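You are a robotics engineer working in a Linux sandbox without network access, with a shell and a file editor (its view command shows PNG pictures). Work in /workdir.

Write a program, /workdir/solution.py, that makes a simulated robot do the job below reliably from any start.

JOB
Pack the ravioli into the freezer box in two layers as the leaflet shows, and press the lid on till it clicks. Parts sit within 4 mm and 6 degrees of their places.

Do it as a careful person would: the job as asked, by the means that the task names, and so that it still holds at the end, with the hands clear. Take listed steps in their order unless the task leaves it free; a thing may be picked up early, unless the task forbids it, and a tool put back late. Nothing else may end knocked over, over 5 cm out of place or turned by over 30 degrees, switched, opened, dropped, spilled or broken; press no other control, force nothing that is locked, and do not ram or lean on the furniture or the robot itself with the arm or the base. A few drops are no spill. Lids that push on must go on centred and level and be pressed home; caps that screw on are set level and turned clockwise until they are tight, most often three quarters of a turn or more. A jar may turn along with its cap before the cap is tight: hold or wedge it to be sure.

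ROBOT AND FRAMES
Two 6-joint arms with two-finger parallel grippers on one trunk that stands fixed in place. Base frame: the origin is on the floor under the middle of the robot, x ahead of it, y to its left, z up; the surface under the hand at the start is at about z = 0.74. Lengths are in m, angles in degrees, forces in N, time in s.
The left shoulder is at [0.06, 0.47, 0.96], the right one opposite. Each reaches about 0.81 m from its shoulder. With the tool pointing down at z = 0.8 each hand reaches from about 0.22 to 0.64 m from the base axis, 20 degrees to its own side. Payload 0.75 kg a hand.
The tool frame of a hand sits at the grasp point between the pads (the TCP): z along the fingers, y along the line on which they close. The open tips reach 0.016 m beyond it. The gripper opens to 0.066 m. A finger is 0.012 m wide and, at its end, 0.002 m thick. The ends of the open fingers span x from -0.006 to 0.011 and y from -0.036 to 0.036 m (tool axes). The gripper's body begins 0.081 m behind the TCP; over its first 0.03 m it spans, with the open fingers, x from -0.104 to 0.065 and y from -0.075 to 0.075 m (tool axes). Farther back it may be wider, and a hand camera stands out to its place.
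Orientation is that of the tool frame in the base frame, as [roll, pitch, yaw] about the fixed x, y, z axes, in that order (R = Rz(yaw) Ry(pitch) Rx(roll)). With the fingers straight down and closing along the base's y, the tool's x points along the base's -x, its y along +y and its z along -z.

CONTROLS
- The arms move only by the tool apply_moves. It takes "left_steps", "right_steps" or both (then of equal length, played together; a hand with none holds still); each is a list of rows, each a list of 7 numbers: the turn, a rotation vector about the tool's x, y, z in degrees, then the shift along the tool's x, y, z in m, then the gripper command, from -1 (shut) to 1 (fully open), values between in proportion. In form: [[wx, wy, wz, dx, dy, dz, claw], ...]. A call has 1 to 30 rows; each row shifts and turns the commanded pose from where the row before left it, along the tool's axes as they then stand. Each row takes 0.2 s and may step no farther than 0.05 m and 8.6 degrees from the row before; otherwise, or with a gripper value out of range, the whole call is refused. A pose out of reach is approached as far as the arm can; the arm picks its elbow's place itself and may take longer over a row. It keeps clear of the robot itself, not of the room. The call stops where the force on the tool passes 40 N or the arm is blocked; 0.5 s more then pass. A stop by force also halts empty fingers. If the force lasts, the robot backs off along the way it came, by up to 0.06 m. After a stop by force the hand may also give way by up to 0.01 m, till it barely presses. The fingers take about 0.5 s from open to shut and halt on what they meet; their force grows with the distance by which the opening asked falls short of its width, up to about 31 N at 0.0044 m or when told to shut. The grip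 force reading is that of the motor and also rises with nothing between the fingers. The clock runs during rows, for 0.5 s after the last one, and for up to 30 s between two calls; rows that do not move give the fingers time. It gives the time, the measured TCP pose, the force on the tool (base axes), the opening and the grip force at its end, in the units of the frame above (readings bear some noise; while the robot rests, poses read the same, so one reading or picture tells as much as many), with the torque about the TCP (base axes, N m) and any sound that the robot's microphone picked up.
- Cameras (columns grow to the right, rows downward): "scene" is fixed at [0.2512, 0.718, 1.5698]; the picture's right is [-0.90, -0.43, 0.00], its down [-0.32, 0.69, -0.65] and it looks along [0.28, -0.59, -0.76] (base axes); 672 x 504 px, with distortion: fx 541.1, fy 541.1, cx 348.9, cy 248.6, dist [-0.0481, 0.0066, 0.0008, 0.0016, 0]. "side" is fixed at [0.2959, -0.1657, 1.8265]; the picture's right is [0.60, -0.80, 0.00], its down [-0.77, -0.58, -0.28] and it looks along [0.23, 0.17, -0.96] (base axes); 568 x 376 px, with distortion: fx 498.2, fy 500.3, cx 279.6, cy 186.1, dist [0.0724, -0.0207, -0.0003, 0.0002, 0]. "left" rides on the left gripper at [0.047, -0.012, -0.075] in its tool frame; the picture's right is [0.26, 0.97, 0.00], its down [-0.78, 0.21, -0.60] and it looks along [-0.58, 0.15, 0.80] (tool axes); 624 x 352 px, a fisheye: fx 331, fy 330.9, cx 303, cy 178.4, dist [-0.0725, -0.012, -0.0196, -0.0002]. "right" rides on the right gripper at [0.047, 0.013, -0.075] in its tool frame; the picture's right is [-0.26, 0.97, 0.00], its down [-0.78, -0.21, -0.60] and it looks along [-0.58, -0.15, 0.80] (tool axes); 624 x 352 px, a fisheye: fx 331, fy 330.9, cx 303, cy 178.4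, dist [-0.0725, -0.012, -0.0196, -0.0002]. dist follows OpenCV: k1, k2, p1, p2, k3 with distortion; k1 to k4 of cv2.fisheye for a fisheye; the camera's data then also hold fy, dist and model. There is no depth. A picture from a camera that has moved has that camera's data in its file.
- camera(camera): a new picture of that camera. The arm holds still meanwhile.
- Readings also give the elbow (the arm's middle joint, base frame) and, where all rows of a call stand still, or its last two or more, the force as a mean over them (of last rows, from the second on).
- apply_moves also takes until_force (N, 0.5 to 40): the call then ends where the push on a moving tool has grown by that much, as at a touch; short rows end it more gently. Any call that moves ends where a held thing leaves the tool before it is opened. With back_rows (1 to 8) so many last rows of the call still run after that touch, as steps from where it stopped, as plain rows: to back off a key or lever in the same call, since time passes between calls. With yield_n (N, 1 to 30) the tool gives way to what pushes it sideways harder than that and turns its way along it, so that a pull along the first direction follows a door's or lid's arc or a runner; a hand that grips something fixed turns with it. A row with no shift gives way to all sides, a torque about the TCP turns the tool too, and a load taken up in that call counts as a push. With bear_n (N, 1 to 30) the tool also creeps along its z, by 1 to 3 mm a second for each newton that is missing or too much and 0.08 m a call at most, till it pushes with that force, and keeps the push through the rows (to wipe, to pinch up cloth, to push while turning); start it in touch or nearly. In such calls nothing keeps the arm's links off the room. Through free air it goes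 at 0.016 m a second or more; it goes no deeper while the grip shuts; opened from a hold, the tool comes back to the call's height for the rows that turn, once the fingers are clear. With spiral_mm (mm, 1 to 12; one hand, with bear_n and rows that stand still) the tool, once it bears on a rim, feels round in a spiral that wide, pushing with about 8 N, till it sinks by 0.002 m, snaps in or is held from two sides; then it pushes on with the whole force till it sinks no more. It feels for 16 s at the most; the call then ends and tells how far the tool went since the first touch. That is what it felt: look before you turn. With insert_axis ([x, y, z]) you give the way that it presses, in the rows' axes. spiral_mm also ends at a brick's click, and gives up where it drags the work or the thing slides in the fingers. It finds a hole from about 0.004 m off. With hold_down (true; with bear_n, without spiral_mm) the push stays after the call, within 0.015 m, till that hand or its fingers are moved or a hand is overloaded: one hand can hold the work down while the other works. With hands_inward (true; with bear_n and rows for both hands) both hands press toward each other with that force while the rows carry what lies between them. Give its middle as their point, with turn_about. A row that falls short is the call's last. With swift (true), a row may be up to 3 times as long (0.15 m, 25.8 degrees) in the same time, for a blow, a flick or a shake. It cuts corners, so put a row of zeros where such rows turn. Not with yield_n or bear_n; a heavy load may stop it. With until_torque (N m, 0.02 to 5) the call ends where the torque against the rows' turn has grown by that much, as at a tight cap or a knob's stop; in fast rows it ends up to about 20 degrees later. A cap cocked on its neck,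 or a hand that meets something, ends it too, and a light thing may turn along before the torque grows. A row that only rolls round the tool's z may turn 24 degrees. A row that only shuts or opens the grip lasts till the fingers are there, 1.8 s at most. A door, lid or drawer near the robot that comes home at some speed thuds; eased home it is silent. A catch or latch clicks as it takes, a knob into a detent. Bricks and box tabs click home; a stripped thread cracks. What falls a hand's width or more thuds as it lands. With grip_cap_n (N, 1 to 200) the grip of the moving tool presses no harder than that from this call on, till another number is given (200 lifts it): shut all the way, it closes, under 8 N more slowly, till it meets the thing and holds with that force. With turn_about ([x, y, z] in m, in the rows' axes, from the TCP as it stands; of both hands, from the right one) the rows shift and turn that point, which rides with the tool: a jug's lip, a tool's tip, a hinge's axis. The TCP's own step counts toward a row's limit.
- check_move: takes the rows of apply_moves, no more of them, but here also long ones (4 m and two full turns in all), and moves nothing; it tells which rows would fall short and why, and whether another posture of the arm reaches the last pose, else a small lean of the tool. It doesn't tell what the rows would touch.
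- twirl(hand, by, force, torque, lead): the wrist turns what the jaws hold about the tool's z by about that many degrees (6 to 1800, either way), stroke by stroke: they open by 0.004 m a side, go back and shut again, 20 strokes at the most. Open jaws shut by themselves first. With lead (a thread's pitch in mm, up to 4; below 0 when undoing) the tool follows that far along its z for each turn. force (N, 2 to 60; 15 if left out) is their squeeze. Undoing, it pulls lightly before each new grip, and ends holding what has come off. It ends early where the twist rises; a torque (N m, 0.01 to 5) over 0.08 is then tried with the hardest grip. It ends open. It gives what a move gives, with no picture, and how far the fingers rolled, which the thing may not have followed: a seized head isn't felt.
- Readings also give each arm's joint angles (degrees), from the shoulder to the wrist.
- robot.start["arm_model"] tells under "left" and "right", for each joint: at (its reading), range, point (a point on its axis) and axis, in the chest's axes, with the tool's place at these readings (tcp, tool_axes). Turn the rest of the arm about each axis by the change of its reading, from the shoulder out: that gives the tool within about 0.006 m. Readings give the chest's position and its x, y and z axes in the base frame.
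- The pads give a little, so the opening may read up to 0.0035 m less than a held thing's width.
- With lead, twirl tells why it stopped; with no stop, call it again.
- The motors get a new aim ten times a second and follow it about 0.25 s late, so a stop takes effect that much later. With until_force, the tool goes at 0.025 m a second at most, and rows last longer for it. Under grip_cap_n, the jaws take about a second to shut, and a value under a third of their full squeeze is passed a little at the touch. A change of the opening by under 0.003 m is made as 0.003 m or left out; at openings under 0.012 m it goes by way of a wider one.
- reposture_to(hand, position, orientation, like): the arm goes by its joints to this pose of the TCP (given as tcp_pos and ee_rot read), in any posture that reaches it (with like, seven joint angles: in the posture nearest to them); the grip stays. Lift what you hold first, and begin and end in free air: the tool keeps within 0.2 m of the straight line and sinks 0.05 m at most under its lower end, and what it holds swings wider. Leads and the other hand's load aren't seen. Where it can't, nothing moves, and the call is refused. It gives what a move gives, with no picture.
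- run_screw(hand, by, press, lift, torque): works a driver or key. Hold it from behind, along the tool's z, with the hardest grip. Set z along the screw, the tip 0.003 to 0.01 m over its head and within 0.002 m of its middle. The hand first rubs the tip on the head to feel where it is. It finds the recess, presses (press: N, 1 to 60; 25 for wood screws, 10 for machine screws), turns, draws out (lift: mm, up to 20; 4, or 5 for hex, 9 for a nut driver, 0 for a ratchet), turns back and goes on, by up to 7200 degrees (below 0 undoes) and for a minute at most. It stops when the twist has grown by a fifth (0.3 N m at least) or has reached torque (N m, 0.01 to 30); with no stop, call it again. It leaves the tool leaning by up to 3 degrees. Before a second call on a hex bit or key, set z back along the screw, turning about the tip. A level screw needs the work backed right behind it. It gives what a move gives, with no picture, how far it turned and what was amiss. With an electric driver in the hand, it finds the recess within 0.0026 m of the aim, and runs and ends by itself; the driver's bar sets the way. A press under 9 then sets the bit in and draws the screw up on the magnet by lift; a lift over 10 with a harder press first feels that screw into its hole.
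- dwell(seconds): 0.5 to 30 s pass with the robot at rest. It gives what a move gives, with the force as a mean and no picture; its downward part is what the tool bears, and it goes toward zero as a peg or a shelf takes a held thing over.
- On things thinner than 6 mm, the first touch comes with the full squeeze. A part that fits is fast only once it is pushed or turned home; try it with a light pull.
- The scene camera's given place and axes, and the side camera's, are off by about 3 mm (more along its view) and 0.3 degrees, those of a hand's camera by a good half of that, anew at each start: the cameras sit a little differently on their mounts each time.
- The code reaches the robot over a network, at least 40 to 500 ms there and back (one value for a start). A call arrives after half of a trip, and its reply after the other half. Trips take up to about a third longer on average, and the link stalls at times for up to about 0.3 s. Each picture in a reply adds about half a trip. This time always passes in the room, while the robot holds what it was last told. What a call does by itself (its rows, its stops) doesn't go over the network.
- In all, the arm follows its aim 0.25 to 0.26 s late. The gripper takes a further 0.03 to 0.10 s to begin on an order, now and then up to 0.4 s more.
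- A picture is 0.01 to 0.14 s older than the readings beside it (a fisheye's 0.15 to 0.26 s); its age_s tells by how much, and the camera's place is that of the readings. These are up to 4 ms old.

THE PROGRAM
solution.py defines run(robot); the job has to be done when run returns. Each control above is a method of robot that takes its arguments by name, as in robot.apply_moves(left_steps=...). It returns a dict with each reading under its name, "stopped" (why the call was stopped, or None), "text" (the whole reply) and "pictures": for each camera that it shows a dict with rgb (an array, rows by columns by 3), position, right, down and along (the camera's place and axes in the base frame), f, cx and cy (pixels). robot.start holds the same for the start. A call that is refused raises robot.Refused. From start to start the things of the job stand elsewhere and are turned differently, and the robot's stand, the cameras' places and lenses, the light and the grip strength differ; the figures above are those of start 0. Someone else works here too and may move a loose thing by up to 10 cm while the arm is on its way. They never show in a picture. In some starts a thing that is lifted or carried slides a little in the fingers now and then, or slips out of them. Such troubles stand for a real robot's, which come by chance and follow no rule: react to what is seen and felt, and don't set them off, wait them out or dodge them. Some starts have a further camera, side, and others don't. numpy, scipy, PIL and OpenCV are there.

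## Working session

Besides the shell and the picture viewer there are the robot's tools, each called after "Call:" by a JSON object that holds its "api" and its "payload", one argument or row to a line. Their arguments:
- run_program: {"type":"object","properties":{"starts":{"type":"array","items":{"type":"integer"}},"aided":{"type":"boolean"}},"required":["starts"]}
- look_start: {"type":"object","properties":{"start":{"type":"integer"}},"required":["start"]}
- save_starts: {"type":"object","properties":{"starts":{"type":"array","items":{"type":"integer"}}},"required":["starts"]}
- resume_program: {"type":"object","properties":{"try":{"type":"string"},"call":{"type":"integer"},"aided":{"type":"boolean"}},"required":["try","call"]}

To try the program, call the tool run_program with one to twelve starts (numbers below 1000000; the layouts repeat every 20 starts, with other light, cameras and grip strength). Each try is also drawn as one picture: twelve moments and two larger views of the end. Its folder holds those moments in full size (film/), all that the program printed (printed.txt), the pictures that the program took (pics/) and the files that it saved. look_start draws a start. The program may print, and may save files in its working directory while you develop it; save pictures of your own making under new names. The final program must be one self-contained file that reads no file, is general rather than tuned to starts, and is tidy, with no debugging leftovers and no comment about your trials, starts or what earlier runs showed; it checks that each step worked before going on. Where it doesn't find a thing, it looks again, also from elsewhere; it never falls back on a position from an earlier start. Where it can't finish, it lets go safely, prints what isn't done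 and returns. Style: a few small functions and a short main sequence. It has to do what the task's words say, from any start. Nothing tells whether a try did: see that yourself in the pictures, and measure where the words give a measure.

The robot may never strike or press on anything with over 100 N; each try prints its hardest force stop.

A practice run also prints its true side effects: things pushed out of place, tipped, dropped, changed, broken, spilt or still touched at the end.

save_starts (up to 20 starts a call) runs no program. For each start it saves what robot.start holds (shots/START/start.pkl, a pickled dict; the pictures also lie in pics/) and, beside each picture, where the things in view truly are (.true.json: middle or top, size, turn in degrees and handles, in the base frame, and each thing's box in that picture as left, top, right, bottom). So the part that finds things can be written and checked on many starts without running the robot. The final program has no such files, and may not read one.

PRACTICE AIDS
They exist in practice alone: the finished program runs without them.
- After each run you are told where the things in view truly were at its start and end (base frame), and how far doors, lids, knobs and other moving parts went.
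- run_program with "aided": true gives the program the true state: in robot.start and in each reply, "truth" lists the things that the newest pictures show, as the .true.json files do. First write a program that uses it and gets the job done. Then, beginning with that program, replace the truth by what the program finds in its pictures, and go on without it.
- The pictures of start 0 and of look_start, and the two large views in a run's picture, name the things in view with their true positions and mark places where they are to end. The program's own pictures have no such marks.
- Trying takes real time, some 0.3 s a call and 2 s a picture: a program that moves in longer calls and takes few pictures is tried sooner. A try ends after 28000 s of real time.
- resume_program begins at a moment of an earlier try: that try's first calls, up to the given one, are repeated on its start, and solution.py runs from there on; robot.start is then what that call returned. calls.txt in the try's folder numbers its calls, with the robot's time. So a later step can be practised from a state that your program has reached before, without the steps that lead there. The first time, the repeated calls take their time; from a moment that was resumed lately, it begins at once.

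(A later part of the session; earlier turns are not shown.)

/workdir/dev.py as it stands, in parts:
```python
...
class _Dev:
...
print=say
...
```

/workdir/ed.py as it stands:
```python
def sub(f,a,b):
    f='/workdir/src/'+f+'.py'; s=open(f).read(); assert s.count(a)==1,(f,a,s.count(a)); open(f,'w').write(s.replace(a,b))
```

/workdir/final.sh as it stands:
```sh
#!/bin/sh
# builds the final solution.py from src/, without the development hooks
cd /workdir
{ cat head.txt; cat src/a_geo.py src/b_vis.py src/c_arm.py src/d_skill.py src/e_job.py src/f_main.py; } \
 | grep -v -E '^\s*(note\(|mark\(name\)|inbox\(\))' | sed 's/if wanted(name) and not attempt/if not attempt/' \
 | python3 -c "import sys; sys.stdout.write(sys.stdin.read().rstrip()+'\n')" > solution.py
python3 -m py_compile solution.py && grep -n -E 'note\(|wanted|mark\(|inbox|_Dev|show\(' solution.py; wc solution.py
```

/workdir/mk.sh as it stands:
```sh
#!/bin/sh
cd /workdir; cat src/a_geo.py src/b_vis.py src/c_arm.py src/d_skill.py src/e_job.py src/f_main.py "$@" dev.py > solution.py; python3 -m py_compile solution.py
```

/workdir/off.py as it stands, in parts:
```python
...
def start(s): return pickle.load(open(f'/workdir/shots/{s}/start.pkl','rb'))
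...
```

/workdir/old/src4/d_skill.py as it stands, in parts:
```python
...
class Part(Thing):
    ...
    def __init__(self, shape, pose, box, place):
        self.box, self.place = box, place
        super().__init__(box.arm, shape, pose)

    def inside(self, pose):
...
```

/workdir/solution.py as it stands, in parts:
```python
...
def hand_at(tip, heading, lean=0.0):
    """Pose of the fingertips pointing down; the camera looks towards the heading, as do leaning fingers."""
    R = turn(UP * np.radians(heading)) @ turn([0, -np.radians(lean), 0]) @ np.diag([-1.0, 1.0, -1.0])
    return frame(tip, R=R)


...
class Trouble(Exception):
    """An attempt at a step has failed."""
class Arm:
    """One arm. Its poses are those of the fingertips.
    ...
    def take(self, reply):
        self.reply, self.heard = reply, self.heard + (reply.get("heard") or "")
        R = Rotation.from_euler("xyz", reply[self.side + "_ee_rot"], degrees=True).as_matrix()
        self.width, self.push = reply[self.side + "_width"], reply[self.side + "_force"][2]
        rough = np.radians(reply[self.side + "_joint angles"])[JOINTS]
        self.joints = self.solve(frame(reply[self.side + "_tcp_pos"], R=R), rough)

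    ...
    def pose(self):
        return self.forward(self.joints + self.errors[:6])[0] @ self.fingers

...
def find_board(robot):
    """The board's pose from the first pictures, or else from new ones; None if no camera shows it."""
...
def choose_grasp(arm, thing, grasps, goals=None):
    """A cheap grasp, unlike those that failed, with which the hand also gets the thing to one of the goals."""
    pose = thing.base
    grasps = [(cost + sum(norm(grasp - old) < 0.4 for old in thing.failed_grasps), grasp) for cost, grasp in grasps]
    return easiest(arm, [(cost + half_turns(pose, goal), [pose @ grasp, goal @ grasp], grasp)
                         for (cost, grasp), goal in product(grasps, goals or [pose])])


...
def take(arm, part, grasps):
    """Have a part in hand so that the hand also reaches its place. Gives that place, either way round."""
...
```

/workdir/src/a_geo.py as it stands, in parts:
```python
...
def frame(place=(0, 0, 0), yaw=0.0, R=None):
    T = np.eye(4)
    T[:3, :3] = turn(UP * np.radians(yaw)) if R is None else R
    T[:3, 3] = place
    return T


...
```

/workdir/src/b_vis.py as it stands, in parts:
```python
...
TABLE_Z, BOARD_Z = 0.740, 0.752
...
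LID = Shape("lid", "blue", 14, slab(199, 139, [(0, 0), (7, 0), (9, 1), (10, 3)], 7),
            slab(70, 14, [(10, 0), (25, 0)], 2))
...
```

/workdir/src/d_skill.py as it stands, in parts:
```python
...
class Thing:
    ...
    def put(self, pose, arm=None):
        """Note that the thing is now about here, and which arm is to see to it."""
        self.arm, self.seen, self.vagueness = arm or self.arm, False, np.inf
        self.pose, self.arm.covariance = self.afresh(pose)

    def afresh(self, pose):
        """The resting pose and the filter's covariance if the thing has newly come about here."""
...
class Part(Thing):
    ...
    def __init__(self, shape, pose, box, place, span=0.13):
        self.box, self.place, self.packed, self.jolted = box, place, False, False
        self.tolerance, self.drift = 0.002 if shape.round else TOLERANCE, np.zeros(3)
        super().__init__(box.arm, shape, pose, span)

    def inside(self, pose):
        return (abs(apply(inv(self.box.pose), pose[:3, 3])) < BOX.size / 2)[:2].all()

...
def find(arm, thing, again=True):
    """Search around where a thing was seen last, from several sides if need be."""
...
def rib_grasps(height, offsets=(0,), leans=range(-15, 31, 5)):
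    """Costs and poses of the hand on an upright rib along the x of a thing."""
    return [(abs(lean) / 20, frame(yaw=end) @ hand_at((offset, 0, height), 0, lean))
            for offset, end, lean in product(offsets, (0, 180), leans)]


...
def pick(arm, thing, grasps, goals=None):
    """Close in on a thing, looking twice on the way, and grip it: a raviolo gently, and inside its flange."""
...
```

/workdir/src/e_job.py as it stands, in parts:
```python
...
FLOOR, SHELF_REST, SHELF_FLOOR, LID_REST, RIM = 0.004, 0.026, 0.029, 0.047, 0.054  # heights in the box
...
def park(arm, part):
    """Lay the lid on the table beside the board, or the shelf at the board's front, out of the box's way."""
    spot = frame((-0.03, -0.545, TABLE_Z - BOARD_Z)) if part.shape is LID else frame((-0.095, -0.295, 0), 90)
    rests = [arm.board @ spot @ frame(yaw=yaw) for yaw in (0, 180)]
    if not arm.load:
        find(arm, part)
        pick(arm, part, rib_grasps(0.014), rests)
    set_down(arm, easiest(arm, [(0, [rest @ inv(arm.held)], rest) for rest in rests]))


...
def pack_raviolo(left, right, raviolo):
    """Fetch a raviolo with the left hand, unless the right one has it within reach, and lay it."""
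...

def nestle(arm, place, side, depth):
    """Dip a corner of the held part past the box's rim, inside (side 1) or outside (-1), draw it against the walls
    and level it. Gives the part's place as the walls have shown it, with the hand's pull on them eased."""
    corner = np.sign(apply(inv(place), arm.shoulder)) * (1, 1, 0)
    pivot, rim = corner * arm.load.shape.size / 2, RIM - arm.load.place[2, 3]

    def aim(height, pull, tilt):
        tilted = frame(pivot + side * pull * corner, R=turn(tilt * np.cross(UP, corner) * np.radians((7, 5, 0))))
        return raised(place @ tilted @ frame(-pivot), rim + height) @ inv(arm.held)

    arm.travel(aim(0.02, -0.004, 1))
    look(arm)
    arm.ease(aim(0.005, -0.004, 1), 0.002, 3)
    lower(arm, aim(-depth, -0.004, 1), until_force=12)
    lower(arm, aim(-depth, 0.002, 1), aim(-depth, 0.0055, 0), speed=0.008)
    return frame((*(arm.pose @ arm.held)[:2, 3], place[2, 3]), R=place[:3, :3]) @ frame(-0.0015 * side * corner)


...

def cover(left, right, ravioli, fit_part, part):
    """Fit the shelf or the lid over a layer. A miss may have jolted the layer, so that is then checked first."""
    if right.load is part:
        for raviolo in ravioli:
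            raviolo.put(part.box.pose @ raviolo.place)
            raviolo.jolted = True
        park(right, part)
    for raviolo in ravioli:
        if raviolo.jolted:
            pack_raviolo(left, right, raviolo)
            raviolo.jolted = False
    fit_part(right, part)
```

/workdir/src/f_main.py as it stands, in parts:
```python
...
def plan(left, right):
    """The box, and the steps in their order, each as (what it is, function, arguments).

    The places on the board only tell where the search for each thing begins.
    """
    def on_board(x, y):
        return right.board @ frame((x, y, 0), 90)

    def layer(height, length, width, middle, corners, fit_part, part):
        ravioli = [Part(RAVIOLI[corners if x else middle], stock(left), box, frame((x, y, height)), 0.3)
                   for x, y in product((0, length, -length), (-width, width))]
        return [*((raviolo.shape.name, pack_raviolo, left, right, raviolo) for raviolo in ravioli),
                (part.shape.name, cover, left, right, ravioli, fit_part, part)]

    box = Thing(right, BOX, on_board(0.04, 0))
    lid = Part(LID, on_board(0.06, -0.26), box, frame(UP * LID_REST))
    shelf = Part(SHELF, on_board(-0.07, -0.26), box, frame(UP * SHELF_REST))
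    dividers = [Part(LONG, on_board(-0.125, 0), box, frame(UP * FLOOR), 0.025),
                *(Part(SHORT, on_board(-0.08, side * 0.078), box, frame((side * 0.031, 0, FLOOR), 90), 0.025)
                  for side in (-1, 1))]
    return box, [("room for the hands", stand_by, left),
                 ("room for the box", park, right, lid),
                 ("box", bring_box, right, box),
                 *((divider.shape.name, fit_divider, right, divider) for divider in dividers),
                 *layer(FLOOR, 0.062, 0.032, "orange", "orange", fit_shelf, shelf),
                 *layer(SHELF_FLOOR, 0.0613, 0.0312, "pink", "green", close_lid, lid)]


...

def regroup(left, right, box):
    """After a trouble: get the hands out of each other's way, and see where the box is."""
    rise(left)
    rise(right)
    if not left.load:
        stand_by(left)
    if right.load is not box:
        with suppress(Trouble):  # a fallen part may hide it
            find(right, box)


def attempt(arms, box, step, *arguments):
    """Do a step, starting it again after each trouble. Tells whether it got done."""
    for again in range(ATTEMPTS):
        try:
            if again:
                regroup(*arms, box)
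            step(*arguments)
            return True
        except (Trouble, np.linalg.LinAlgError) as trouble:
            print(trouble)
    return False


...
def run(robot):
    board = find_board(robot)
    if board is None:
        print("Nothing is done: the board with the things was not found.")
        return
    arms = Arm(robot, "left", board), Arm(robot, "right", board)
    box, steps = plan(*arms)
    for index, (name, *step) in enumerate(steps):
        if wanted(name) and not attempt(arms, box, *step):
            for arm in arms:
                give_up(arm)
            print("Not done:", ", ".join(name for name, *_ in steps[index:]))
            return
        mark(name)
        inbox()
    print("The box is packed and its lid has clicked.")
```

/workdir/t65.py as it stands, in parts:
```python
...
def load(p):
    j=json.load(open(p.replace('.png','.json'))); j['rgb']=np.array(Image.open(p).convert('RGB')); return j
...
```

```bash
cd /workdir && python - <<'E'
from ed import sub
sub('d_skill','''        self.box, self.place, self.packed, self.jolted = box, place, False, False
''','''        self.box, self.place = box, place
        self.packed = self.checked = self.missed = False
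''')
sub('e_job','''    spot = frame((-0.03, -0.545, TABLE_Z - BOARD_Z)) if part.shape is LID else frame((-0.095, -0.295, 0), 90)
''','''    spot, height = ((frame((-0.03, -0.545, TABLE_Z - BOARD_Z)), 0.014) if part.shape is LID else
                    (frame((-0.095, -0.295, 0), 90), 0.011))
''')
sub('e_job','pick(arm, part, rib_grasps(0.014), rests)','pick(arm, part, rib_grasps(height), rests)')
sub('e_job','''def nestle(arm, place, side, depth):''','''def check_raviolo(left, right, raviolo):
    """See that a packed raviolo hasn't been jolted off its place since, and else lay it again."""
    if not (left.load or right.load) and raviolo.inside(raviolo.pose):
        raviolo.put(raviolo.box.pose @ raviolo.place)
    raviolo.tolerance = max(raviolo.tolerance, 0.0027)
    pack_raviolo(left, right, raviolo)
    raviolo.checked = True


def nestle(arm, place, side, depth):''')
s=open('src/e_job.py').read()
i=s.index('def cover(')
s=s[:i]+'''def cover(left, right, ravioli, fit_part, part):
    """Check a layer, and fit the shelf or the lid over it. After a miss, lay that aside and start afresh."""
    part.missed |= right.load is part
    if part.missed:
        park(right, part)
        find(right, part.box)
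        part.missed = False
        for raviolo in ravioli:
            raviolo.checked = False
    for raviolo in ravioli:
        if not raviolo.checked:
            check_raviolo(left, right, raviolo)
    fit_part(right, part)


'''
open('src/e_job.py','w').write(s)
sub('f_main','"""The box, and the steps in','"""The box, its lid, and the steps in')
sub('f_main','''    return box, [("room for the hands", stand_by, left),
                 ("room for the box", park, right, lid),
                 ("box", bring_box, right, box),
                 *((divider.shape.name, fit_divider, right, divider) for divider in dividers),
                 *layer(FLOOR, 0.062, 0.032, "orange", "orange", fit_shelf, shelf),
                 *layer(SHELF_FLOOR, 0.0613, 0.0312, "pink", "green", close_lid, lid)]
''','''    return box, lid, [("room for the hands", stand_by, left),
                      ("room for the box", park, right, lid),
                      ("box", bring_box, right, box),
                      *((divider.shape.name, fit_divider, right, divider) for divider in dividers),
                      *layer(FLOOR, 0.062, 0.032, "orange", "orange", fit_shelf, shelf),
                      *layer(SHELF_FLOOR, 0.0613, 0.0312, "pink", "green", close_lid, lid)]
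''')
sub('f_main','def regroup(left, right, box):','def regroup(left, right, box, lid):')
sub('f_main','    if right.load is not box:\n','    if right.load is not box and not lid.dropped:  # a lid that lies on the box looks too much like it\n')
sub('f_main','def attempt(arms, box, step, *arguments):','def attempt(arms, box, lid, step, *arguments):')
sub('f_main','regroup(*arms, box)','regroup(*arms, box, lid)')
sub('f_main','box, steps = plan(*arms)','box, lid, steps = plan(*arms)')
sub('f_main','attempt(arms, box, *step)','attempt(arms, box, lid, *step)')
E
cat dev.py | head -60; cat mk.sh
```

```text
# ======================= dev wrapper
import pickle as _pk, time as _time, traceback as _tb, builtins as _bi
np.set_printoptions(suppress=True,linewidth=200)
class _Dev:
    n=0; truth=None; log=[]; k=0; pic_call=0; clock=0; out=[]; arm=None
def show(T): return "None" if T is None else f"{(T[:3,3]*1000).round(1)} t{np.degrees(np.cross(UP,T[:3,2]))[:2].round(1)} y{yaw_of(T):.1f}"
def showh(T): return f"{(T[:3,3]*1000).round(1)} hd {heading_of(T):.1f} lean {np.degrees(np.arcsin(-T[2,0])):.1f} roll {np.degrees(np.arcsin(T[2,1])):.1f}"
def note(*a): _Dev.out.append(' '.join(str(x) for x in a))
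def say(*a): note(*a); _bi.print(f'[{_Dev.n}]',*a)
print=say
def mark(s): note(f'== {s} call {_Dev.n} clock {_Dev.clock}')
_fit=fit
def fit(view,shape,guess,prior):
    F=_fit(view,shape,guess,prior); T,sc=F[:2]
    _Dev.log.append(dict(call=_Dev.pic_call,cam={k:v for k,v in view.picture.items() if k!='rgb'},pose=view.pose.copy(),shape=shape.name,guess=guess,prior=prior,T=T,sc=sc,truth=_Dev.truth,hidden=getattr(view,'hidden',[])[:],hv=getattr(view,'hv',None)))
    if view.pose[2,3]<0.3: note(f"   hand#{_Dev.pic_call} {shape.name} sc {sc:.2f} d{((T-guess)[:3,3]*1000).round(1)} r{np.degrees(rotvec(T[:3,:3]@guess[:3,:3].T)).round(1)}")
    return F
_hide=View.hide
def _hd(s,shape,pose): s.hidden=getattr(s,'hidden',[])+[(shape.name,pose)]; return _hide(s,shape,pose)
View.hide=_hd
_hv=hand_view
def hand_view(p,m,w):
    v=_hv(p,m,w); v.hv=(m,w); return v
_spot=Thing.spot
def _sp(s,view,*a,**k):
    n=len(_Dev.log); ok=_spot(s,view,*a,**k); E=_Dev.log[n:]; tr=''; T=s.pose
    C=[t for t in _Dev.truth or [] if s.shape.name in t['name']]
    if C:
        t=min(C,key=lambda t:norm(np.array(t['centre'][:2])-T[:2,3])); tr=f"TRUE {(np.array(t['centre'])*1000).round().astype(int)} y{t['yaw']:.0f} t{t['tilt']}"
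    b=min(E,key=lambda e:norm(e['T'][:2,3]-T[:2,3])); 
    for e in E: e['chosen']=e is b
    note(f"   spot#{_Dev.pic_call} {s.shape.name} {'' if ok else 'NOT SEEN'} {show(T)} {[round(float(e['sc']),2) for e in E]} inn{((b['T']-E[0]['guess'])[:3,3]*1000).round(1)} v{s.vagueness*1000:.1f} {tr}"+(f" E{np.degrees(s.arm.errors[:6]).round(1)}" if s.shape.broad else ''))
    return ok
Thing.spot=_sp
class _Proxy:
    def __init__(s,r): s._r=r; s.start=r.start; s.Refused=r.Refused; _Dev.truth=r.start.get('truth')
    def __getattr__(s,name):
        f=getattr(s._r,name)
        def call(*a,**k):
            r=f(*a,**k); _Dev.n+=1; _Dev.clock=r.get('clock',_Dev.clock)
            if name=='camera': _Dev.pic_call=_Dev.n; _Dev.truth=r.get('truth'); cv2.imwrite(f'p{_Dev.n:04d}.png',list(r['pictures'].values())[0]['rgb'][:,:,::-1])
            if r.get('stopped'): (note if 'as much as was asked' in r['stopped'] else say)(f"   !! call {_Dev.n} stopped: {r['stopped'][:130]}")
            for key in r:
                if 'sound' in key or 'heard' in key: say(f"   !! call {_Dev.n} {key}: {r[key]}")
            if any(w in r.get('text','').lower() for w in('sound','microphone','heard','click','thud')): note(f"   !! call {_Dev.n} text:",[l for l in r['text'].split('\n') if any(w in l.lower() for w in('sound','microphone','heard','click','thud'))])
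            return r
        return call
_grip=Arm.grip
def _gr(s,w,**k):
    r=_grip(s,w,**k); note(f"   grip#{_Dev.n} {s.side} {w:.4f} {k} -> w {s.width} F {s.reply[s.side+'_gripper_force']} at {showh(s.pose)}"); return r
Arm.grip=_gr
_move=Arm.move
def _mv(s,*g,**k):
    r=_move(s,*g,**k); note(f"      mv#{_Dev.n} {s.side[0]} to {showh(g[-1])} off {((s.pose-g[-1])[:3,3]*1000).round(1)} r{np.degrees(rotvec(s.pose[:3,:3]@g[-1][:3,:3].T)).round(1)} F{s.reply[s.side+'_force']} st {s.strain(g[-1]):.2f}"); return r
Arm.move=_mv
def tell(*names):
    for t in _Dev.truth or []:
        if any(n in t['name'] for n in names): note('   TRUE',t['name'],t['centre'],t['yaw'],'tilt',t['tilt'])
#!/bin/sh
cd /workdir; cat src/a_geo.py src/b_vis.py src/c_arm.py src/d_skill.py src/e_job.py src/f_main.py "$@" dev.py > solution.py; python3 -m py_compile solution.py
```

```bash
cd /workdir && python - <<'E'
from ed import sub
sub('e_job','    if not (left.load or right.load) and raviolo.inside(raviolo.pose):\n','    if not (left.load or right.load or raviolo.dropped):\n')
E
./final.sh && cp solution.py old/final_042.py && awk 'length>120' solution.py; diff old/final_041.py solution.py | head -120
cat > e8.py <<'E'
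def wanted(name): return True
def run(robot):
    import pickle
    global nestle
    now=robot.start; robot.start=pickle.load(open('/workdir/shots/238/start.pkl','rb'))
    board=find_board(robot); arms=left,right=Arm(robot,'left',board),Arm(robot,'right',board)
    for a in arms: a.take(now)
    box,lid,steps=plan(*arms); box.put(frame((0.565,-0.25,BOARD_Z),92))
    lid.put(right.board@frame((-0.03,-0.545,TABLE_Z-BOARD_Z)))
    k=[i for i,s in enumerate(steps) if s[0]=='shelf'][0]; ravioli,shelf=steps[k][4],steps[k][6]
    for r in ravioli: r.put(box.pose@r.place,right); r.span=0.06
    right.claw=-1; right.load=shelf; right.held=inv(hand_at((0,0,0.011),0,0))
    regroup(left,right,box,lid)
    box.pose=frame((0.05,0,0))@box.pose
    real,once=nestle,[True]
    def nestle(arm,*a):
        if arm.load is lid and once:
            once.pop(); raise Trouble('injected lid miss')
        return real(arm,*a)
    for name,*step in steps[k:]:
        if _Dev.n>520: print('out of time before',name); return
        print(name,attempt(arms,box,lid,*step))
E
./mk.sh e8.py; tail -22 dev.py
```

```text
 1179  7053 55481 solution.py
600c600,601
<         self.box, self.place, self.packed, self.jolted = box, place, False, False
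---
>         self.box, self.place = box, place
>         self.packed = self.checked = self.missed = False
799c800,801
<     spot = frame((-0.03, -0.545, TABLE_Z - BOARD_Z)) if part.shape is LID else frame((-0.095, -0.295, 0), 90)
---
>     spot, height = ((frame((-0.03, -0.545, TABLE_Z - BOARD_Z)), 0.014) if part.shape is LID else
>                     (frame((-0.095, -0.295, 0), 90), 0.011))
803c805
<         pick(arm, part, rib_grasps(0.014), rests)
---
>         pick(arm, part, rib_grasps(height), rests)
1005a1008,1016
> def check_raviolo(left, right, raviolo):
>     """See that a packed raviolo hasn't been jolted off its place since, and else lay it again."""
>     if not (left.load or right.load or raviolo.dropped):
>         raviolo.put(raviolo.box.pose @ raviolo.place)
>     raviolo.tolerance = max(raviolo.tolerance, 0.0027)
>     pack_raviolo(left, right, raviolo)
>     raviolo.checked = True
> 
> 
1066,1070c1077,1079
<     """Fit the shelf or the lid over a layer. A miss may have jolted the layer, so that is then checked first."""
<     if right.load is part:
<         for raviolo in ravioli:
<             raviolo.put(part.box.pose @ raviolo.place)
<             raviolo.jolted = True
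---
>     """Check a layer, and fit the shelf or the lid over it. After a miss, lay that aside and start afresh."""
>     part.missed |= right.load is part
>     if part.missed:
1071a1081,1084
>         find(right, part.box)
>         part.missed = False
>         for raviolo in ravioli:
>             raviolo.checked = False
1073,1075c1086,1087
<         if raviolo.jolted:
<             pack_raviolo(left, right, raviolo)
<             raviolo.jolted = False
---
>         if not raviolo.checked:
>             check_raviolo(left, right, raviolo)
1085c1097
<     """The box, and the steps in their order, each as (what it is, function, arguments).
---
>     """The box, its lid, and the steps in their order, each as (what it is, function, arguments).
1104,1109c1116,1121
<     return box, [("room for the hands", stand_by, left),
<                  ("room for the box", park, right, lid),
<                  ("box", bring_box, right, box),
<                  *((divider.shape.name, fit_divider, right, divider) for divider in dividers),
<                  *layer(FLOOR, 0.062, 0.032, "orange", "orange", fit_shelf, shelf),
<                  *layer(SHELF_FLOOR, 0.0613, 0.0312, "pink", "green", close_lid, lid)]
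---
>     return box, lid, [("room for the hands", stand_by, left),
>                       ("room for the box", park, right, lid),
>                       ("box", bring_box, right, box),
>                       *((divider.shape.name, fit_divider, right, divider) for divider in dividers),
>                       *layer(FLOOR, 0.062, 0.032, "orange", "orange", fit_shelf, shelf),
>                       *layer(SHELF_FLOOR, 0.0613, 0.0312, "pink", "green", close_lid, lid)]
1121c1133
< def regroup(left, right, box):
---
> def regroup(left, right, box, lid):
1127c1139
<     if right.load is not box:
---
>     if right.load is not box and not lid.dropped:  # a lid that lies on the box looks too much like it
1132c1144
< def attempt(arms, box, step, *arguments):
---
> def attempt(arms, box, lid, step, *arguments):
1137c1149
<                 regroup(*arms, box)
---
>                 regroup(*arms, box, lid)
1160c1172
<     box, steps = plan(*arms)
---
>     box, lid, steps = plan(*arms)
1162c1174
<         if not attempt(arms, box, *step):
---
>         if not attempt(arms, box, lid, *step):
def _mv(s,*g,**k):
    r=_move(s,*g,**k); note(f"      mv#{_Dev.n} {s.side[0]} to {showh(g[-1])} off {((s.pose-g[-1])[:3,3]*1000).round(1)} r{np.degrees(rotvec(s.pose[:3,:3]@g[-1][:3,:3].T)).round(1)} F{s.reply[s.side+'_force']} st {s.strain(g[-1]):.2f}"); return r
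Arm.move=_mv
def tell(*names):
    for t in _Dev.truth or []:
        if any(n in t['name'] for n in names): note('   TRUE',t['name'],t['centre'],t['yaw'],'tilt',t['tilt'])
_run=run
def run(robot):
    try:
        P=_Proxy(robot); _run(P)
        if _Dev.truth: P.camera(camera='right'); note('== FINAL'); inbox()
    except Trouble as t: say('GAVE UP',t)
    except Exception: say(_tb.format_exc()[-500:])
    finally: _pk.dump(_Dev.log,open('log.pkl','wb')); say('END clock',_Dev.clock); open('dev.txt','w').write('\n'.join(_Dev.out)+'\n')
def inbox():
    T=_Dev.truth or []; B=[t for t in T if t['name']=='freezer box']
    if not B: return
    b=frame(np.array(B[0]['centre'])-UP*0.027,B[0]['yaw'])
    for t in T:
        p=apply(inv(b),t['centre'])
        if (abs(p[:2])<(0.1,0.07)).all() and t is not B[0]: note('   INBOX',t['name'],(p*1000).round(1),'tilt',t['tilt'])
    _Dev.log.append(dict(call=_Dev.pic_call,shape='final',truth=T,sc=0))
```

Call:
{"api": "resume_program", "payload": {
  "try": "037_start238",
  "call": 488
}}

```text
start 238: the program ran to its end; ended at 1836 s after 513 calls; force stops 0; side effects: none; picture: runs/042_start238/film.png
truly, at the start (base frame, m): freezer box middle [0.503, 0.071, 0.779], turned -98.0 degrees; long divider middle [0.35, 0.05, 0.763], turned -90.0 degrees; short divider middle [0.395, 0.128, 0.763], turned -90.0 degrees; short divider middle [0.395, -0.028, 0.763], turned -90.0 degrees; box shelf middle [0.397, -0.21, 0.765], turned -88.0 degrees; orange raviolo middle [0.35, 0.443, 0.761], turned 90.0 degrees; orange raviolo middle [0.484, 0.499, 0.757], turned 106.0 degrees; orange raviolo middle [0.594, 0.542, 0.749], turned 7.0 degrees; orange raviolo middle [0.566, 0.228, 0.761], turned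 -178.0 degrees; orange raviolo middle [0.301, 0.314, 0.756], turned 78.0 degrees; orange raviolo middle [0.673, 0.506, 0.749], turned -163.0 degrees; green raviolo middle [0.521, 0.314, 0.761], turned 112.0 degrees; pink raviolo middle [0.494, 0.22, 0.761], turned -166.0 degrees; green raviolo middle [0.62, 0.309, 0.761], turned 126.0 degrees; green raviolo middle [0.346, 0.201, 0.761], turned -1.0 degrees; pink raviolo middle [0.418, 0.478, 0.761], turned -5.0 degrees
truly, at the end (base frame, m): freezer box middle [0.571, -0.248, 0.779], turned -88.0 degrees; box shelf middle [0.571, -0.248, 0.791], turned 92.0 degrees; orange raviolo middle [0.534, -0.188, 0.765], turned -23.0 degrees; orange raviolo middle [0.539, -0.312, 0.765], turned -107.0 degrees; orange raviolo middle [0.535, -0.25, 0.765], turned -123.0 degrees; green raviolo middle [0.605, -0.308, 0.79], turned 39.0 degrees; pink raviolo middle [0.538, -0.248, 0.79], turned -93.0 degrees; green raviolo middle [0.598, -0.184, 0.79], turned 38.0 degrees; green raviolo middle [0.541, -0.309, 0.79], turned 151.0 degrees; pink raviolo middle [0.602, -0.246, 0.79], turned -164.0 degrees; green raviolo middle [0.536, -0.188, 0.79], turned -48.0 degrees; freezer box lid middle [0.571, -0.248, 0.812], turned 92.0 degrees; ravioli packing board middle [0.475, 0.05, 0.748], turned -90.0 degrees; freezer box leaflet middle [0.779, 0.051, 0.873], turned -90.0 degrees; red tea towel middle [0.81, -0.473, 0.76], its own corners [[0.919, -0.397, 0.741], [0.866, -0.496, 0.741], [0.863, -0.508, 0.753], [0.723, -0.435, 0.746]], 22% lying open
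[117] shelf True
[160] pink raviolo True
[179]    !! call 179 stopped: stopped in row 5 (left hand): the held thing left the tool; the commanded pose is now the measured one
[179] the pink raviolo slipped out of the fingers
[228] pink raviolo True
[273] green raviolo True
[320] green raviolo True
[365] green raviolo True
[421] green raviolo True
[453] injected lid miss
[509]    !! call 509 heard: snap
[513] lid True
[513] END clock 1835.4
```

```bash
cd /workdir && cp old/final_042.py solution.py && echo "238:B 571 -248 779 -88;H 571 -248 791 92;o 534 -188 765;o 539 -312 765;o 535 -250 765;g 605 -308 790;p 538 -248 790;g 598 -184 790;g 541 -309 790;p 602 -246 790;g 536 -188 790;D 571 -248 812 92" > end042.txt && python chk.py end042.txt && grep -n "misfit\|True\|injected\|spot#.*box " runs/042_start238/dev.txt | cut -c1-130 | awk 'NR<=45 || /misfit|True|inj/'; sed -n '/^misfit orange/,$p' runs/042_start238/dev.txt | sed -n '/spot#9[0-9] shelf/,/shelf True/p' | cut -c1-170
```

```text
238 H0.0 o3.0 o2.4 o4.1 g0.7 p2.1 g2.6 g1.7 p0.9 g1.7 D0.0 | worst 4.1 mm, 0.0 deg, dz 0
6:   spot#4 box  [ 554.5 -245.1  752. ] t[-0. -0.] y93.5 [0.78, 0.77, 0.74, 0.69, 0.4, 0.56, 0.22, 0.6, 0.27, 0.39] inn[-24.3  -0.
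13:   spot#11 box  [ 555.1 -242.   752. ] t[ 0. -0.] y93.3 [0.25, 0.24, 0.79, 0.4, 0.41, 0.59, 0.54, 0.55, 0.22, 0.28] inn[-47.8  
16:   spot#15 box  [ 552.6 -242.1  752.1] t[ 0. -0.] y93.5 [0.78] inn[1.5 1.8 1. ] v0.6  E[-0.5 -0.  -0.1  3.1  1.8  2.1]
18:misfit orange raviolo [ 3.2 -4.8 -0.3] t[0. 0.] y0.0
32:   spot#26 box  [ 551.7 -242.3  752.2] t[ 0. -0.] y93.4 [0.73] inn[-0.1  0.2  0.6] v0.5  E[-0.6  0.  -0.2  3.2  2.1  2.2]
41:   spot#34 box  [ 551.4 -242.4  752.2] t[ 0. -0.] y93.4 [0.81] inn[-0.1 -0.1  0.2] v0.5  E[-0.6  0.  -0.2  3.3  2.1  2.2]
43:misfit orange raviolo [ 1.2 -0.4 -0.3] t[0. 0.] y0.2
46:   spot#38 box  [ 551.2 -242.7  752.3] t[ 0. -0.] y93.4 [0.79] inn[-0.  -0.3 -0.2] v0.6  E[-0.6 -0.1 -0.2  3.2  2.4  2.3]
48:misfit orange raviolo [-1.1  1.5 -0.4] t[0. 0.] y0.5
51:   spot#41 box  [ 551.4 -242.9  752.3] t[ 0. -0.] y93.6 [0.62, 0.62, 0.38, 0.29, 0.13, 0.15, 0.28, 0.12, 0.17, 0.21] inn[-0.5 -
53:misfit orange raviolo [ 1.3 -3.4 -0.5] t[0. 0.] y-0.1
67:   spot#52 box  [ 551.5 -242.8  752.3] t[ 0. -0.] y93.6 [0.58, 0.58, 0.17, 0.48, 0.27, 0.25, 0.33, 0.14, 0.15, 0.1] inn[-0.2  0
79:   spot#63 box  [ 551.6 -242.8  752.3] t[ 0. -0.] y93.7 [0.62, 0.64, 0.37, 0.3, 0.15, 0.13, 0.24, 0.13, 0.18, 0.19] inn[-0.5 -0
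81:misfit orange raviolo [ 1.5  1.6 -0.3] t[0. 0.] y-0.2
84:   spot#66 box  [ 551.5 -242.8  752.3] t[ 0. -0.] y93.6 [0.65, 0.64, 0.16, 0.64, 0.52, 0.43, 0.26, 0.18, 0.15, 0.13] inn[ 0.4 -
86:misfit orange raviolo [-0.1  3.9 -0.4] t[0. 0.] y0.8
101:   spot#78 box  [ 551.6 -242.9  752.3] t[ 0.  -0.1] y93.7 [0.69, 0.68, 0.29, 0.16, 0.18, 0.34, 0.18, 0.15, 0.35, 0.08] inn[-0.
108:   spot#84 box  [ 551.6 -242.9  752.4] t[ 0.1 -0.1] y93.7 [0.62, 0.62, 0.16, 0.63, 0.49, 0.17, 0.22, 0.42, 0.17, 0.18] inn[ 0.
110:misfit orange raviolo [-0.1  0.7 -0.2] t[0.1 0. ] y0.9
113:   spot#88 box  [ 551.1 -242.6  752.4] t[ 0.1 -0.1] y93.0 [0.64, 0.66, 0.44, 0.27, 0.56, 0.21, 0.17, 0.24, 0.15, 0.2] inn[-1.8
115:misfit orange raviolo [-0.9  1.5 -0.3] t[0.1 0.1] y0.8
118:   spot#91 box  [ 551.  -242.6  752.4] t[ 0.1 -0.1] y92.9 [0.77] inn[-0.4 -0.   0.2] v0.4  E[-0.6 -0.1 -0.4  3.2  2.4  2.9]
120:misfit orange raviolo [-0.7  0.7 -0.3] t[0.1 0.1] y0.7
135:   spot#103 box  [ 551.1 -242.6  752.4] t[ 0.1 -0.1] y92.9 [0.73] inn[-0.   0.4 -1.5] v2.0  E[-0.6 -0.1 -0.3  3.2  2.4  2.8]
150:   spot#117 box  [ 551.4 -242.5  752.3] t[ 0.1 -0.1] y93.2 [0.8] inn[-1.6 -1.1 -0.6] v0.6  E[-0.7 -0.1 -0.4  3.3  2.2  2.5]
151:shelf True
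188:   spot#152 box  [ 549.7 -246.1  752.3] t[ 0.1 -0.1] y93.2 [0.61, 0.76, 0.74, 0.55, 0.52, 0.44, 0.23, 0.15, 0.25, 0.19] inn[-1
197:   spot#160 box  [ 549.7 -246.1  752.3] t[ 0.1 -0.1] y93.2 [0.72] inn[ 0.1  0.1 -0.1] v0.5  E[-0.8 -0.1 -0.4  3.4  2.3  2.4]
199:misfit pink raviolo [ 1.2 -1.1  0.1] t[0.1 0.1] y108.9
200:pink raviolo True
225:   spot#185 box  [ 551.7 -245.1  752. ] t[ 0. -0.] y93.3 [0.91] inn[ 2.1  1.  -0. ] v0.8  E[-0.8 -0.1 -0.4  3.4  2.3  2.4]
265:   spot#221 box  [ 550.8 -246.   751.6] t[-0. -0.] y93.1 [0.71, 0.72, 0.73, 0.3, 0.31, 0.22, 0.52, 0.59, 0.49, 0.54] inn[-0.5 
273:   spot#228 box  [ 550.7 -246.1  751.6] t[-0.  0.] y93.0 [0.83] inn[-0.2 -0.2 -0.2] v0.5  E[-0.8 -0.2 -0.2  3.4  2.3  2.5]
275:misfit pink raviolo [0.9 0.9 0.2] t[-0. -0.] y-20.8
276:pink raviolo True
317:   spot#266 box  [ 550.4 -246.9  751.5] t[0. 0.] y93.0 [0.62, 0.57, 0.55, 0.21, 0.17, 0.25, 0.18, 0.19, 0.26, 0.36] inn[-0.3 -
325:   spot#273 box  [ 550.4 -247.   751.5] t[ 0.1 -0. ] y93.0 [0.78] inn[-0.3 -0.3 -0.1] v0.5  E[-0.9 -0.2 -0.3  3.3  2.2  2.6]
327:misfit green raviolo [1.6 0.4 0.1] t[0. 0.] y177.1
328:green raviolo True
369:   spot#311 box  [ 550.3 -247.2  751.5] t[ 0.1 -0. ] y93.0 [0.64, 0.63, 0.16, 0.35, 0.15, 0.21, 0.1, 0.17, 0.63, 0.35] inn[ 0.
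379:   spot#320 box  [ 550.3 -247.2  751.5] t[ 0.1 -0. ] y93.0 [0.7, 0.71, 0.7, 0.22, 0.17, 0.62, 0.2, 0.11, 0.18, 0.21] inn[ 0.2 
381:misfit green raviolo [0.6 0.4 0. ] t[0.  0.1] y-101.7
382:green raviolo True
422:   spot#357 box  [ 550.1 -247.2  751.5] t[ 0.1 -0. ] y92.9 [0.66, 0.67, 0.17, 0.31, 0.33, 0.29, 0.15, 0.43, 0.1, 0.22] inn[-1.
431:   spot#365 box  [ 550.  -247.2  751.5] t[ 0.1 -0. ] y92.8 [0.8] inn[-0.3  0.1  0.1] v0.5  E[-0.9 -0.1 -0.2  3.3  2.3  2.8]
433:misfit green raviolo [ 0.8 -1.5  0.2] t[0.  0.1] y-165.7
434:green raviolo True
495:misfit green raviolo [ 0.8 -0.3  0.2] t[0.  0.1] y58.9
496:green raviolo True
501:misfit pink raviolo [ 0.7 -0.6  0.4] t[0.  0.1] y-0.8
506:misfit pink raviolo [1.1 0.7 0.2] t[0.  0.1] y0.1
511:misfit green raviolo [ 2.1  0.3 -0. ] t[0.  0.1] y0.3
516:misfit green raviolo [ 0.8  0.5 -0. ] t[0.  0.1] y-0.6
521:misfit green raviolo [ 0.9 -1.4  0.3] t[0.  0.1] y0.2
526:misfit green raviolo [ 1.3 -0.   0.2] t[0.  0.2] y-0.4
542:injected lid miss
564:misfit pink raviolo [ 1.4 -0.6  0.3] t[ 0. -0.] y-0.8
569:misfit pink raviolo [1.7 1.  0.3] t[-0.  0.] y0.3
574:misfit green raviolo [2.3 0.4 0.1] t[0. 0.] y0.3
579:misfit green raviolo [1.  0.9 0.1] t[0. 0.] y-0.5
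584:misfit green raviolo [ 0.6 -1.6  0.2] t[0.  0.1] y0.3
589:misfit green raviolo [1.5 0.2 0.1] t[0.  0.1] y-0.3
620:lid True
   spot#93 shelf  [ 387.6 -248.3  752. ] t[0. 0.] y88.7 [0.91] inn[-1.3  1.5  0. ] v0.7  E[-0.6 -0.1 -0.4  3.1  2.4  2.9]
      mv#94 r to [ 387.6 -248.3  818. ] hd 88.7 lean 0.0 roll 0.0 off [-1.1 -0.4 -1.1] r[-0.1  0.3  0. ] F[0.4, -0.6, 1.5] st 0.00
   spot#95 shelf  [ 386.7 -248.7  752. ] t[0. 0.] y88.7 [0.78] inn[-0.8  0.1 -0.2] v0.6  E[-0.6 -0.1 -0.3  3.2  2.4  2.8]
      mv#96 r to [ 386.7 -248.7  781. ] hd 88.7 lean 0.0 roll 0.0 off [-0.4 -0.1  0.6] r[-0.2  0.1  0. ] F[0.6, 0.2, 1.5] st 0.00
   spot#97 shelf  [ 386.2 -248.9  751.8] t[ 0. -0.] y88.7 [0.76] inn[-0.3  0.1 -0.4] v0.7  E[-0.6 -0.1 -0.3  3.2  2.4  2.8]
      mv#98 r to [ 386.2 -248.9  762.8] hd 88.7 lean 0.0 roll -0.0 off [0.1 0.7 0.6] r[-0.   0.2  0. ] F[-0.7, 0.0, 1.9] st 0.00
   grip#99 right 0.0000 {'grip_cap_n': 31} -> w 0.0034 F 19.8 at [ 386.6 -248.4  761.7] hd 88.8 lean 0.2 roll -0.1
      mv#100 r to [ 386.6 -248.4  791.7] hd 88.8 lean 0.2 roll -0.1 off [0.9 0.8 2. ] r[ 0.2 -0.2 -0.1] F[-0.2, 0.2, -4.0] st 0.00
   hand#101 shelf sc 0.58 d[-0.1 -0.2  0.1] r[ 0.1 -0.1  0. ]
   hand#101 shelf sc 0.58 d[-0.1 -0.3  0.2] r[ 0.2 -0.1  0. ]
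      mv#102 r to [ 420.3 -502.2  912.4] hd -0.2 lean -0.0 roll 0.0 off [-3.5  1.3 -1.9] r[0.6 0.4 0.1] F[-2.8, 0.9, -1.1] st 0.00
   hand#103 shelf sc 0.58 d[0.1 0.  0.1] r[-0.  0.  0.]
   hand#103 shelf sc 0.58 d[0.6 0.  0. ] r[-0.  -0.1  0. ]
   spot#103 box  [ 551.1 -242.6  752.4] t[ 0.1 -0.1] y92.9 [0.73] inn[-0.   0.4 -1.5] v2.0  E[-0.6 -0.1 -0.3  3.2  2.4  2.8]
      mv#104 r to [ 552.5 -239.5  851.8] hd -267.4 lean 5.2 roll -7.0 off [-0.2 -3.3 -3.3] r[-0.7 -0.  -0.2] F[0.6, -0.5, 0.5] st 0.00
   hand#105 shelf sc 0.39 d[-0.1  0.1  0.3] r[-0.  -0.4  0.1]
   hand#105 shelf sc 0.36 d[0.9 0.1 0.2] r[-0.1 -0.9  0.2]
      mv#106 r to [ 552.6 -239.5  837. ] hd -267.3 lean 4.8 roll -7.1 off [-0.3 -0.3  0.5] r[-0.3  0.  -0.1] F[-1.3, 0.1, 0.0] st 0.00
      mv#107 r to [ 552.6 -239.5  823. ] hd -267.3 lean 4.8 roll -7.1 off [-0.2  0.1 -1.3] r[ 0.2  0.3 -0.1] F[0.1, -0.8, 1.1] st 0.00
      mv#108 r to [ 545.7 -247.8  807.7] hd -267.0 lean -0.1 roll -0.1 off [1.6 2.3 2.4] r[-0.  -0.6  0.5] F[-6.4, -1.6, -0.3] st 0.00
      mv#109 r to [ 548.9 -243.9  796.7] hd -267.0 lean -0.1 roll -0.1 off [ 0.9 -1.  -0.5] r[ 0.2  0.1 -0.1] F[-6.4, -2.0, 0.1] st 0.00
      mv#110 r to [ 548.9 -243.9  793.7] hd -267.0 lean -0.1 roll -0.1 off [-1.1 -1.5 -3.1] r[-0.3  0.2 -0. ] F[1.1, 0.7, 0.8] st 0.00
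      mv#111 r to [ 548.9 -243.9  793.7] hd -267.0 lean -0.1 roll -0.1 off [0.4 0.2 2. ] r[ 0.1  0.2 -0.1] F[-1.4, -0.7, -3.2] st 0.00
      mv#112 r to [ 548.9 -243.9  793.7] hd -267.0 lean -0.1 roll -0.1 off [ 0.2 -0.   0.9] r[ 0.1  0.1 -0.1] F[5.8, 3.1, -2.8] st 0.00
      mv#113 r to [ 548.9 -243.9  788.7] hd -267.0 lean -0.1 roll -0.1 off [ 0.7 -0.   1.6] r[-0.  -0.2 -0.1] F[0.1, 0.9, 0.4] st 0.00
   grip#114 right 0.0154 {} -> w 0.0154 F 0.1 at [ 548.4 -244.3  788.6] hd -267.1 lean -0.3 roll 0.0
      mv#115 r to [ 548.4 -244.3  878.6] hd -267.1 lean -0.3 roll 0.0 off [-0.6  1.5 -0.1] r[ 0.  -0.1  0.5] F[2.0, 0.9, -1.8] st 0.21
   grip#116 right 0.0660 {} -> w 0.066 F 0.0 at [ 548.  -242.6  879.9] hd -266.6 lean -0.3 roll -0.2
   spot#117 box  [ 551.4 -242.5  752.3] t[ 0.1 -0.1] y93.2 [0.8] inn[-1.6 -1.1 -0.6] v0.6  E[-0.7 -0.1 -0.4  3.3  2.2  2.5]
shelf True
```

View /workdir/runs/042_start238/film.png

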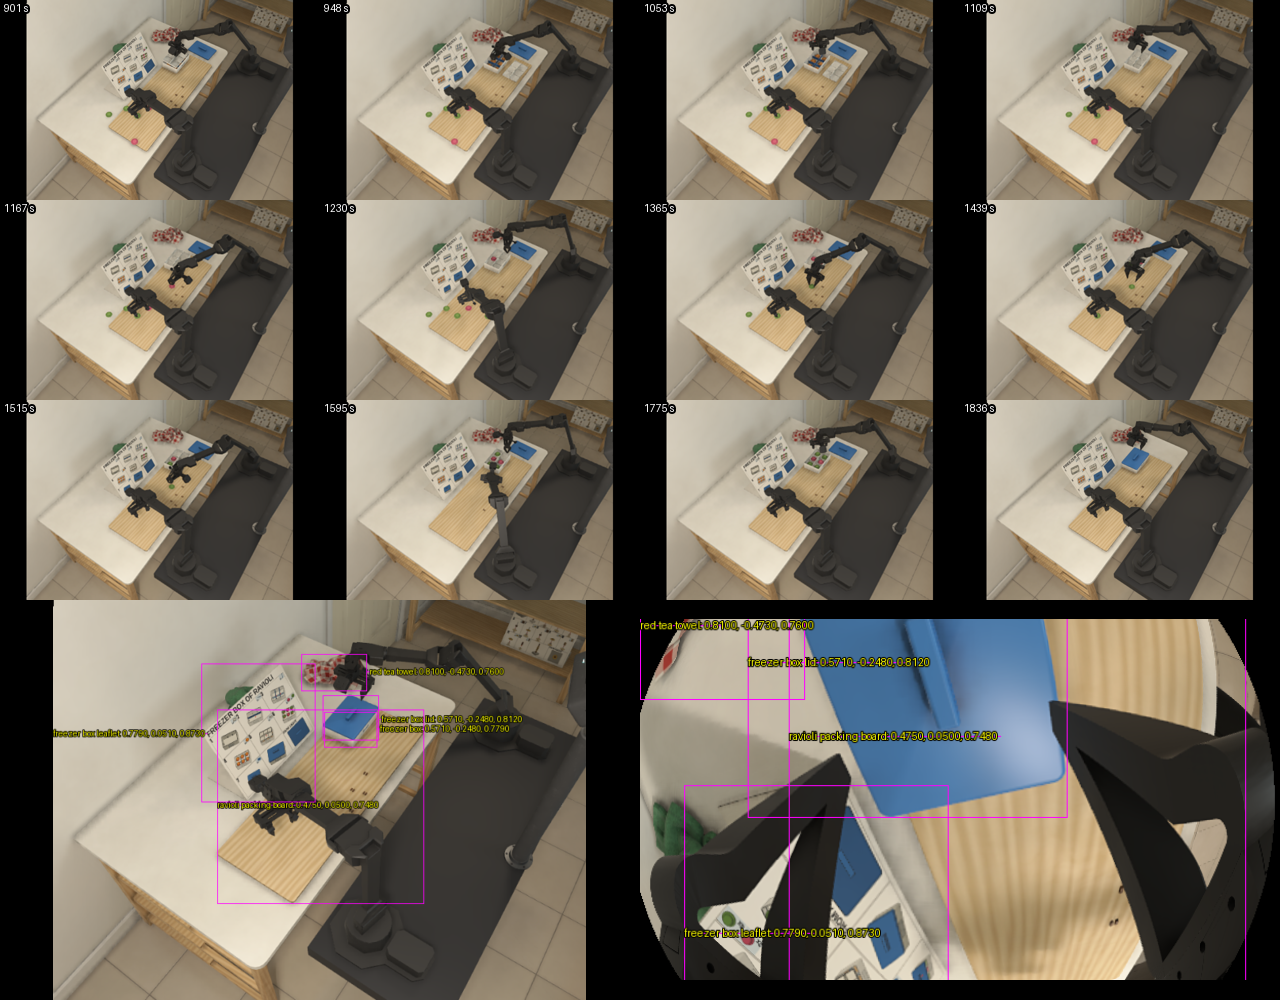

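```bash
cd /workdir && cmp solution.py old/final_042.py && python - <<'E'
import pickle, types, importlib.util, ast, builtins
spec=importlib.util.spec_from_file_location('s','solution.py'); s=importlib.util.module_from_spec(spec); spec.loader.exec_module(s)
class R:
    class Refused(Exception): pass
    start=pickle.load(open('shots/238/start.pkl','rb'))
log=[]; fails={'bring_box':1,'fit_shelf':1}
def stub(name):
    def f(*a,**k):
        log.append(name)
        if fails.get(name): fails[name]-=1; raise s.Trouble('stub trouble in '+name)
    return f
for n in 'stand_by find set_down bring_box fit_divider pack_raviolo fit_shelf close_lid rise'.split(): setattr(s,n,stub(n))
def pick(arm,thing,grasps,goals=None):
    log.append('pick'); arm.held=s.inv(s.choose_grasp(arm,thing,grasps,goals))
s.pick=pick
s.run(R())
import itertools; print([(k,len(list(g))) for k,g in itertools.groupby(log)])
t=ast.parse(open('solution.py').read())
stored={n.id for n in ast.walk(t) if isinstance(n,ast.Name) and isinstance(n.ctx,ast.Store)}|{n.arg for n in ast.walk(t) if isinstance(n,ast.arg)}|{n.name for n in ast.walk(t) if isinstance(n,ast.ExceptHandler)}
print('undefined:',{n.id for n in ast.walk(t) if isinstance(n,ast.Name) and isinstance(n.ctx,ast.Load)}-stored-set(dir(s))-set(dir(builtins)))
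E
grep -n "pickle\|open(\|_Dev\|note(\|/workdir" solution.py; head -20 solution.py
```

```text
stub trouble in bring_box
stub trouble in fit_shelf
The box is packed and its lid has clicked.
[('stand_by', 1), ('find', 1), ('pick', 1), ('set_down', 1), ('bring_box', 1), ('rise', 2), ('stand_by', 1), ('find', 1), ('bring_box', 1), ('fit_divider', 3), ('pack_raviolo', 12), ('fit_shelf', 1), ('rise', 2), ('stand_by', 1), ('find', 1), ('fit_shelf', 1), ('pack_raviolo', 12), ('close_lid', 1)]
undefined: {'layer', 'awkward', 'fall', 'on_board', 'beyond', 'window', 'total'}
"""Pack the ravioli into the freezer box in two layers, and press the lid on.

The right hand brings the box near and fits every part; the left hand passes it the ravioli. Things are found
by fitting their outlines to the hands' pictures, and each step is checked and, if need be, done again.
Lengths are in m, and poses are 4 x 4 matrices in the base frame, unless said otherwise.
"""
import time
from collections import namedtuple
from contextlib import suppress
from itertools import chain, islice, product

import cv2
import numpy as np
from numpy.linalg import inv, norm
from scipy.linalg import block_diag
from scipy.optimize import least_squares
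from scipy.spatial.transform import Rotation

UP = np.array([0.0, 0.0, 1.0])
```

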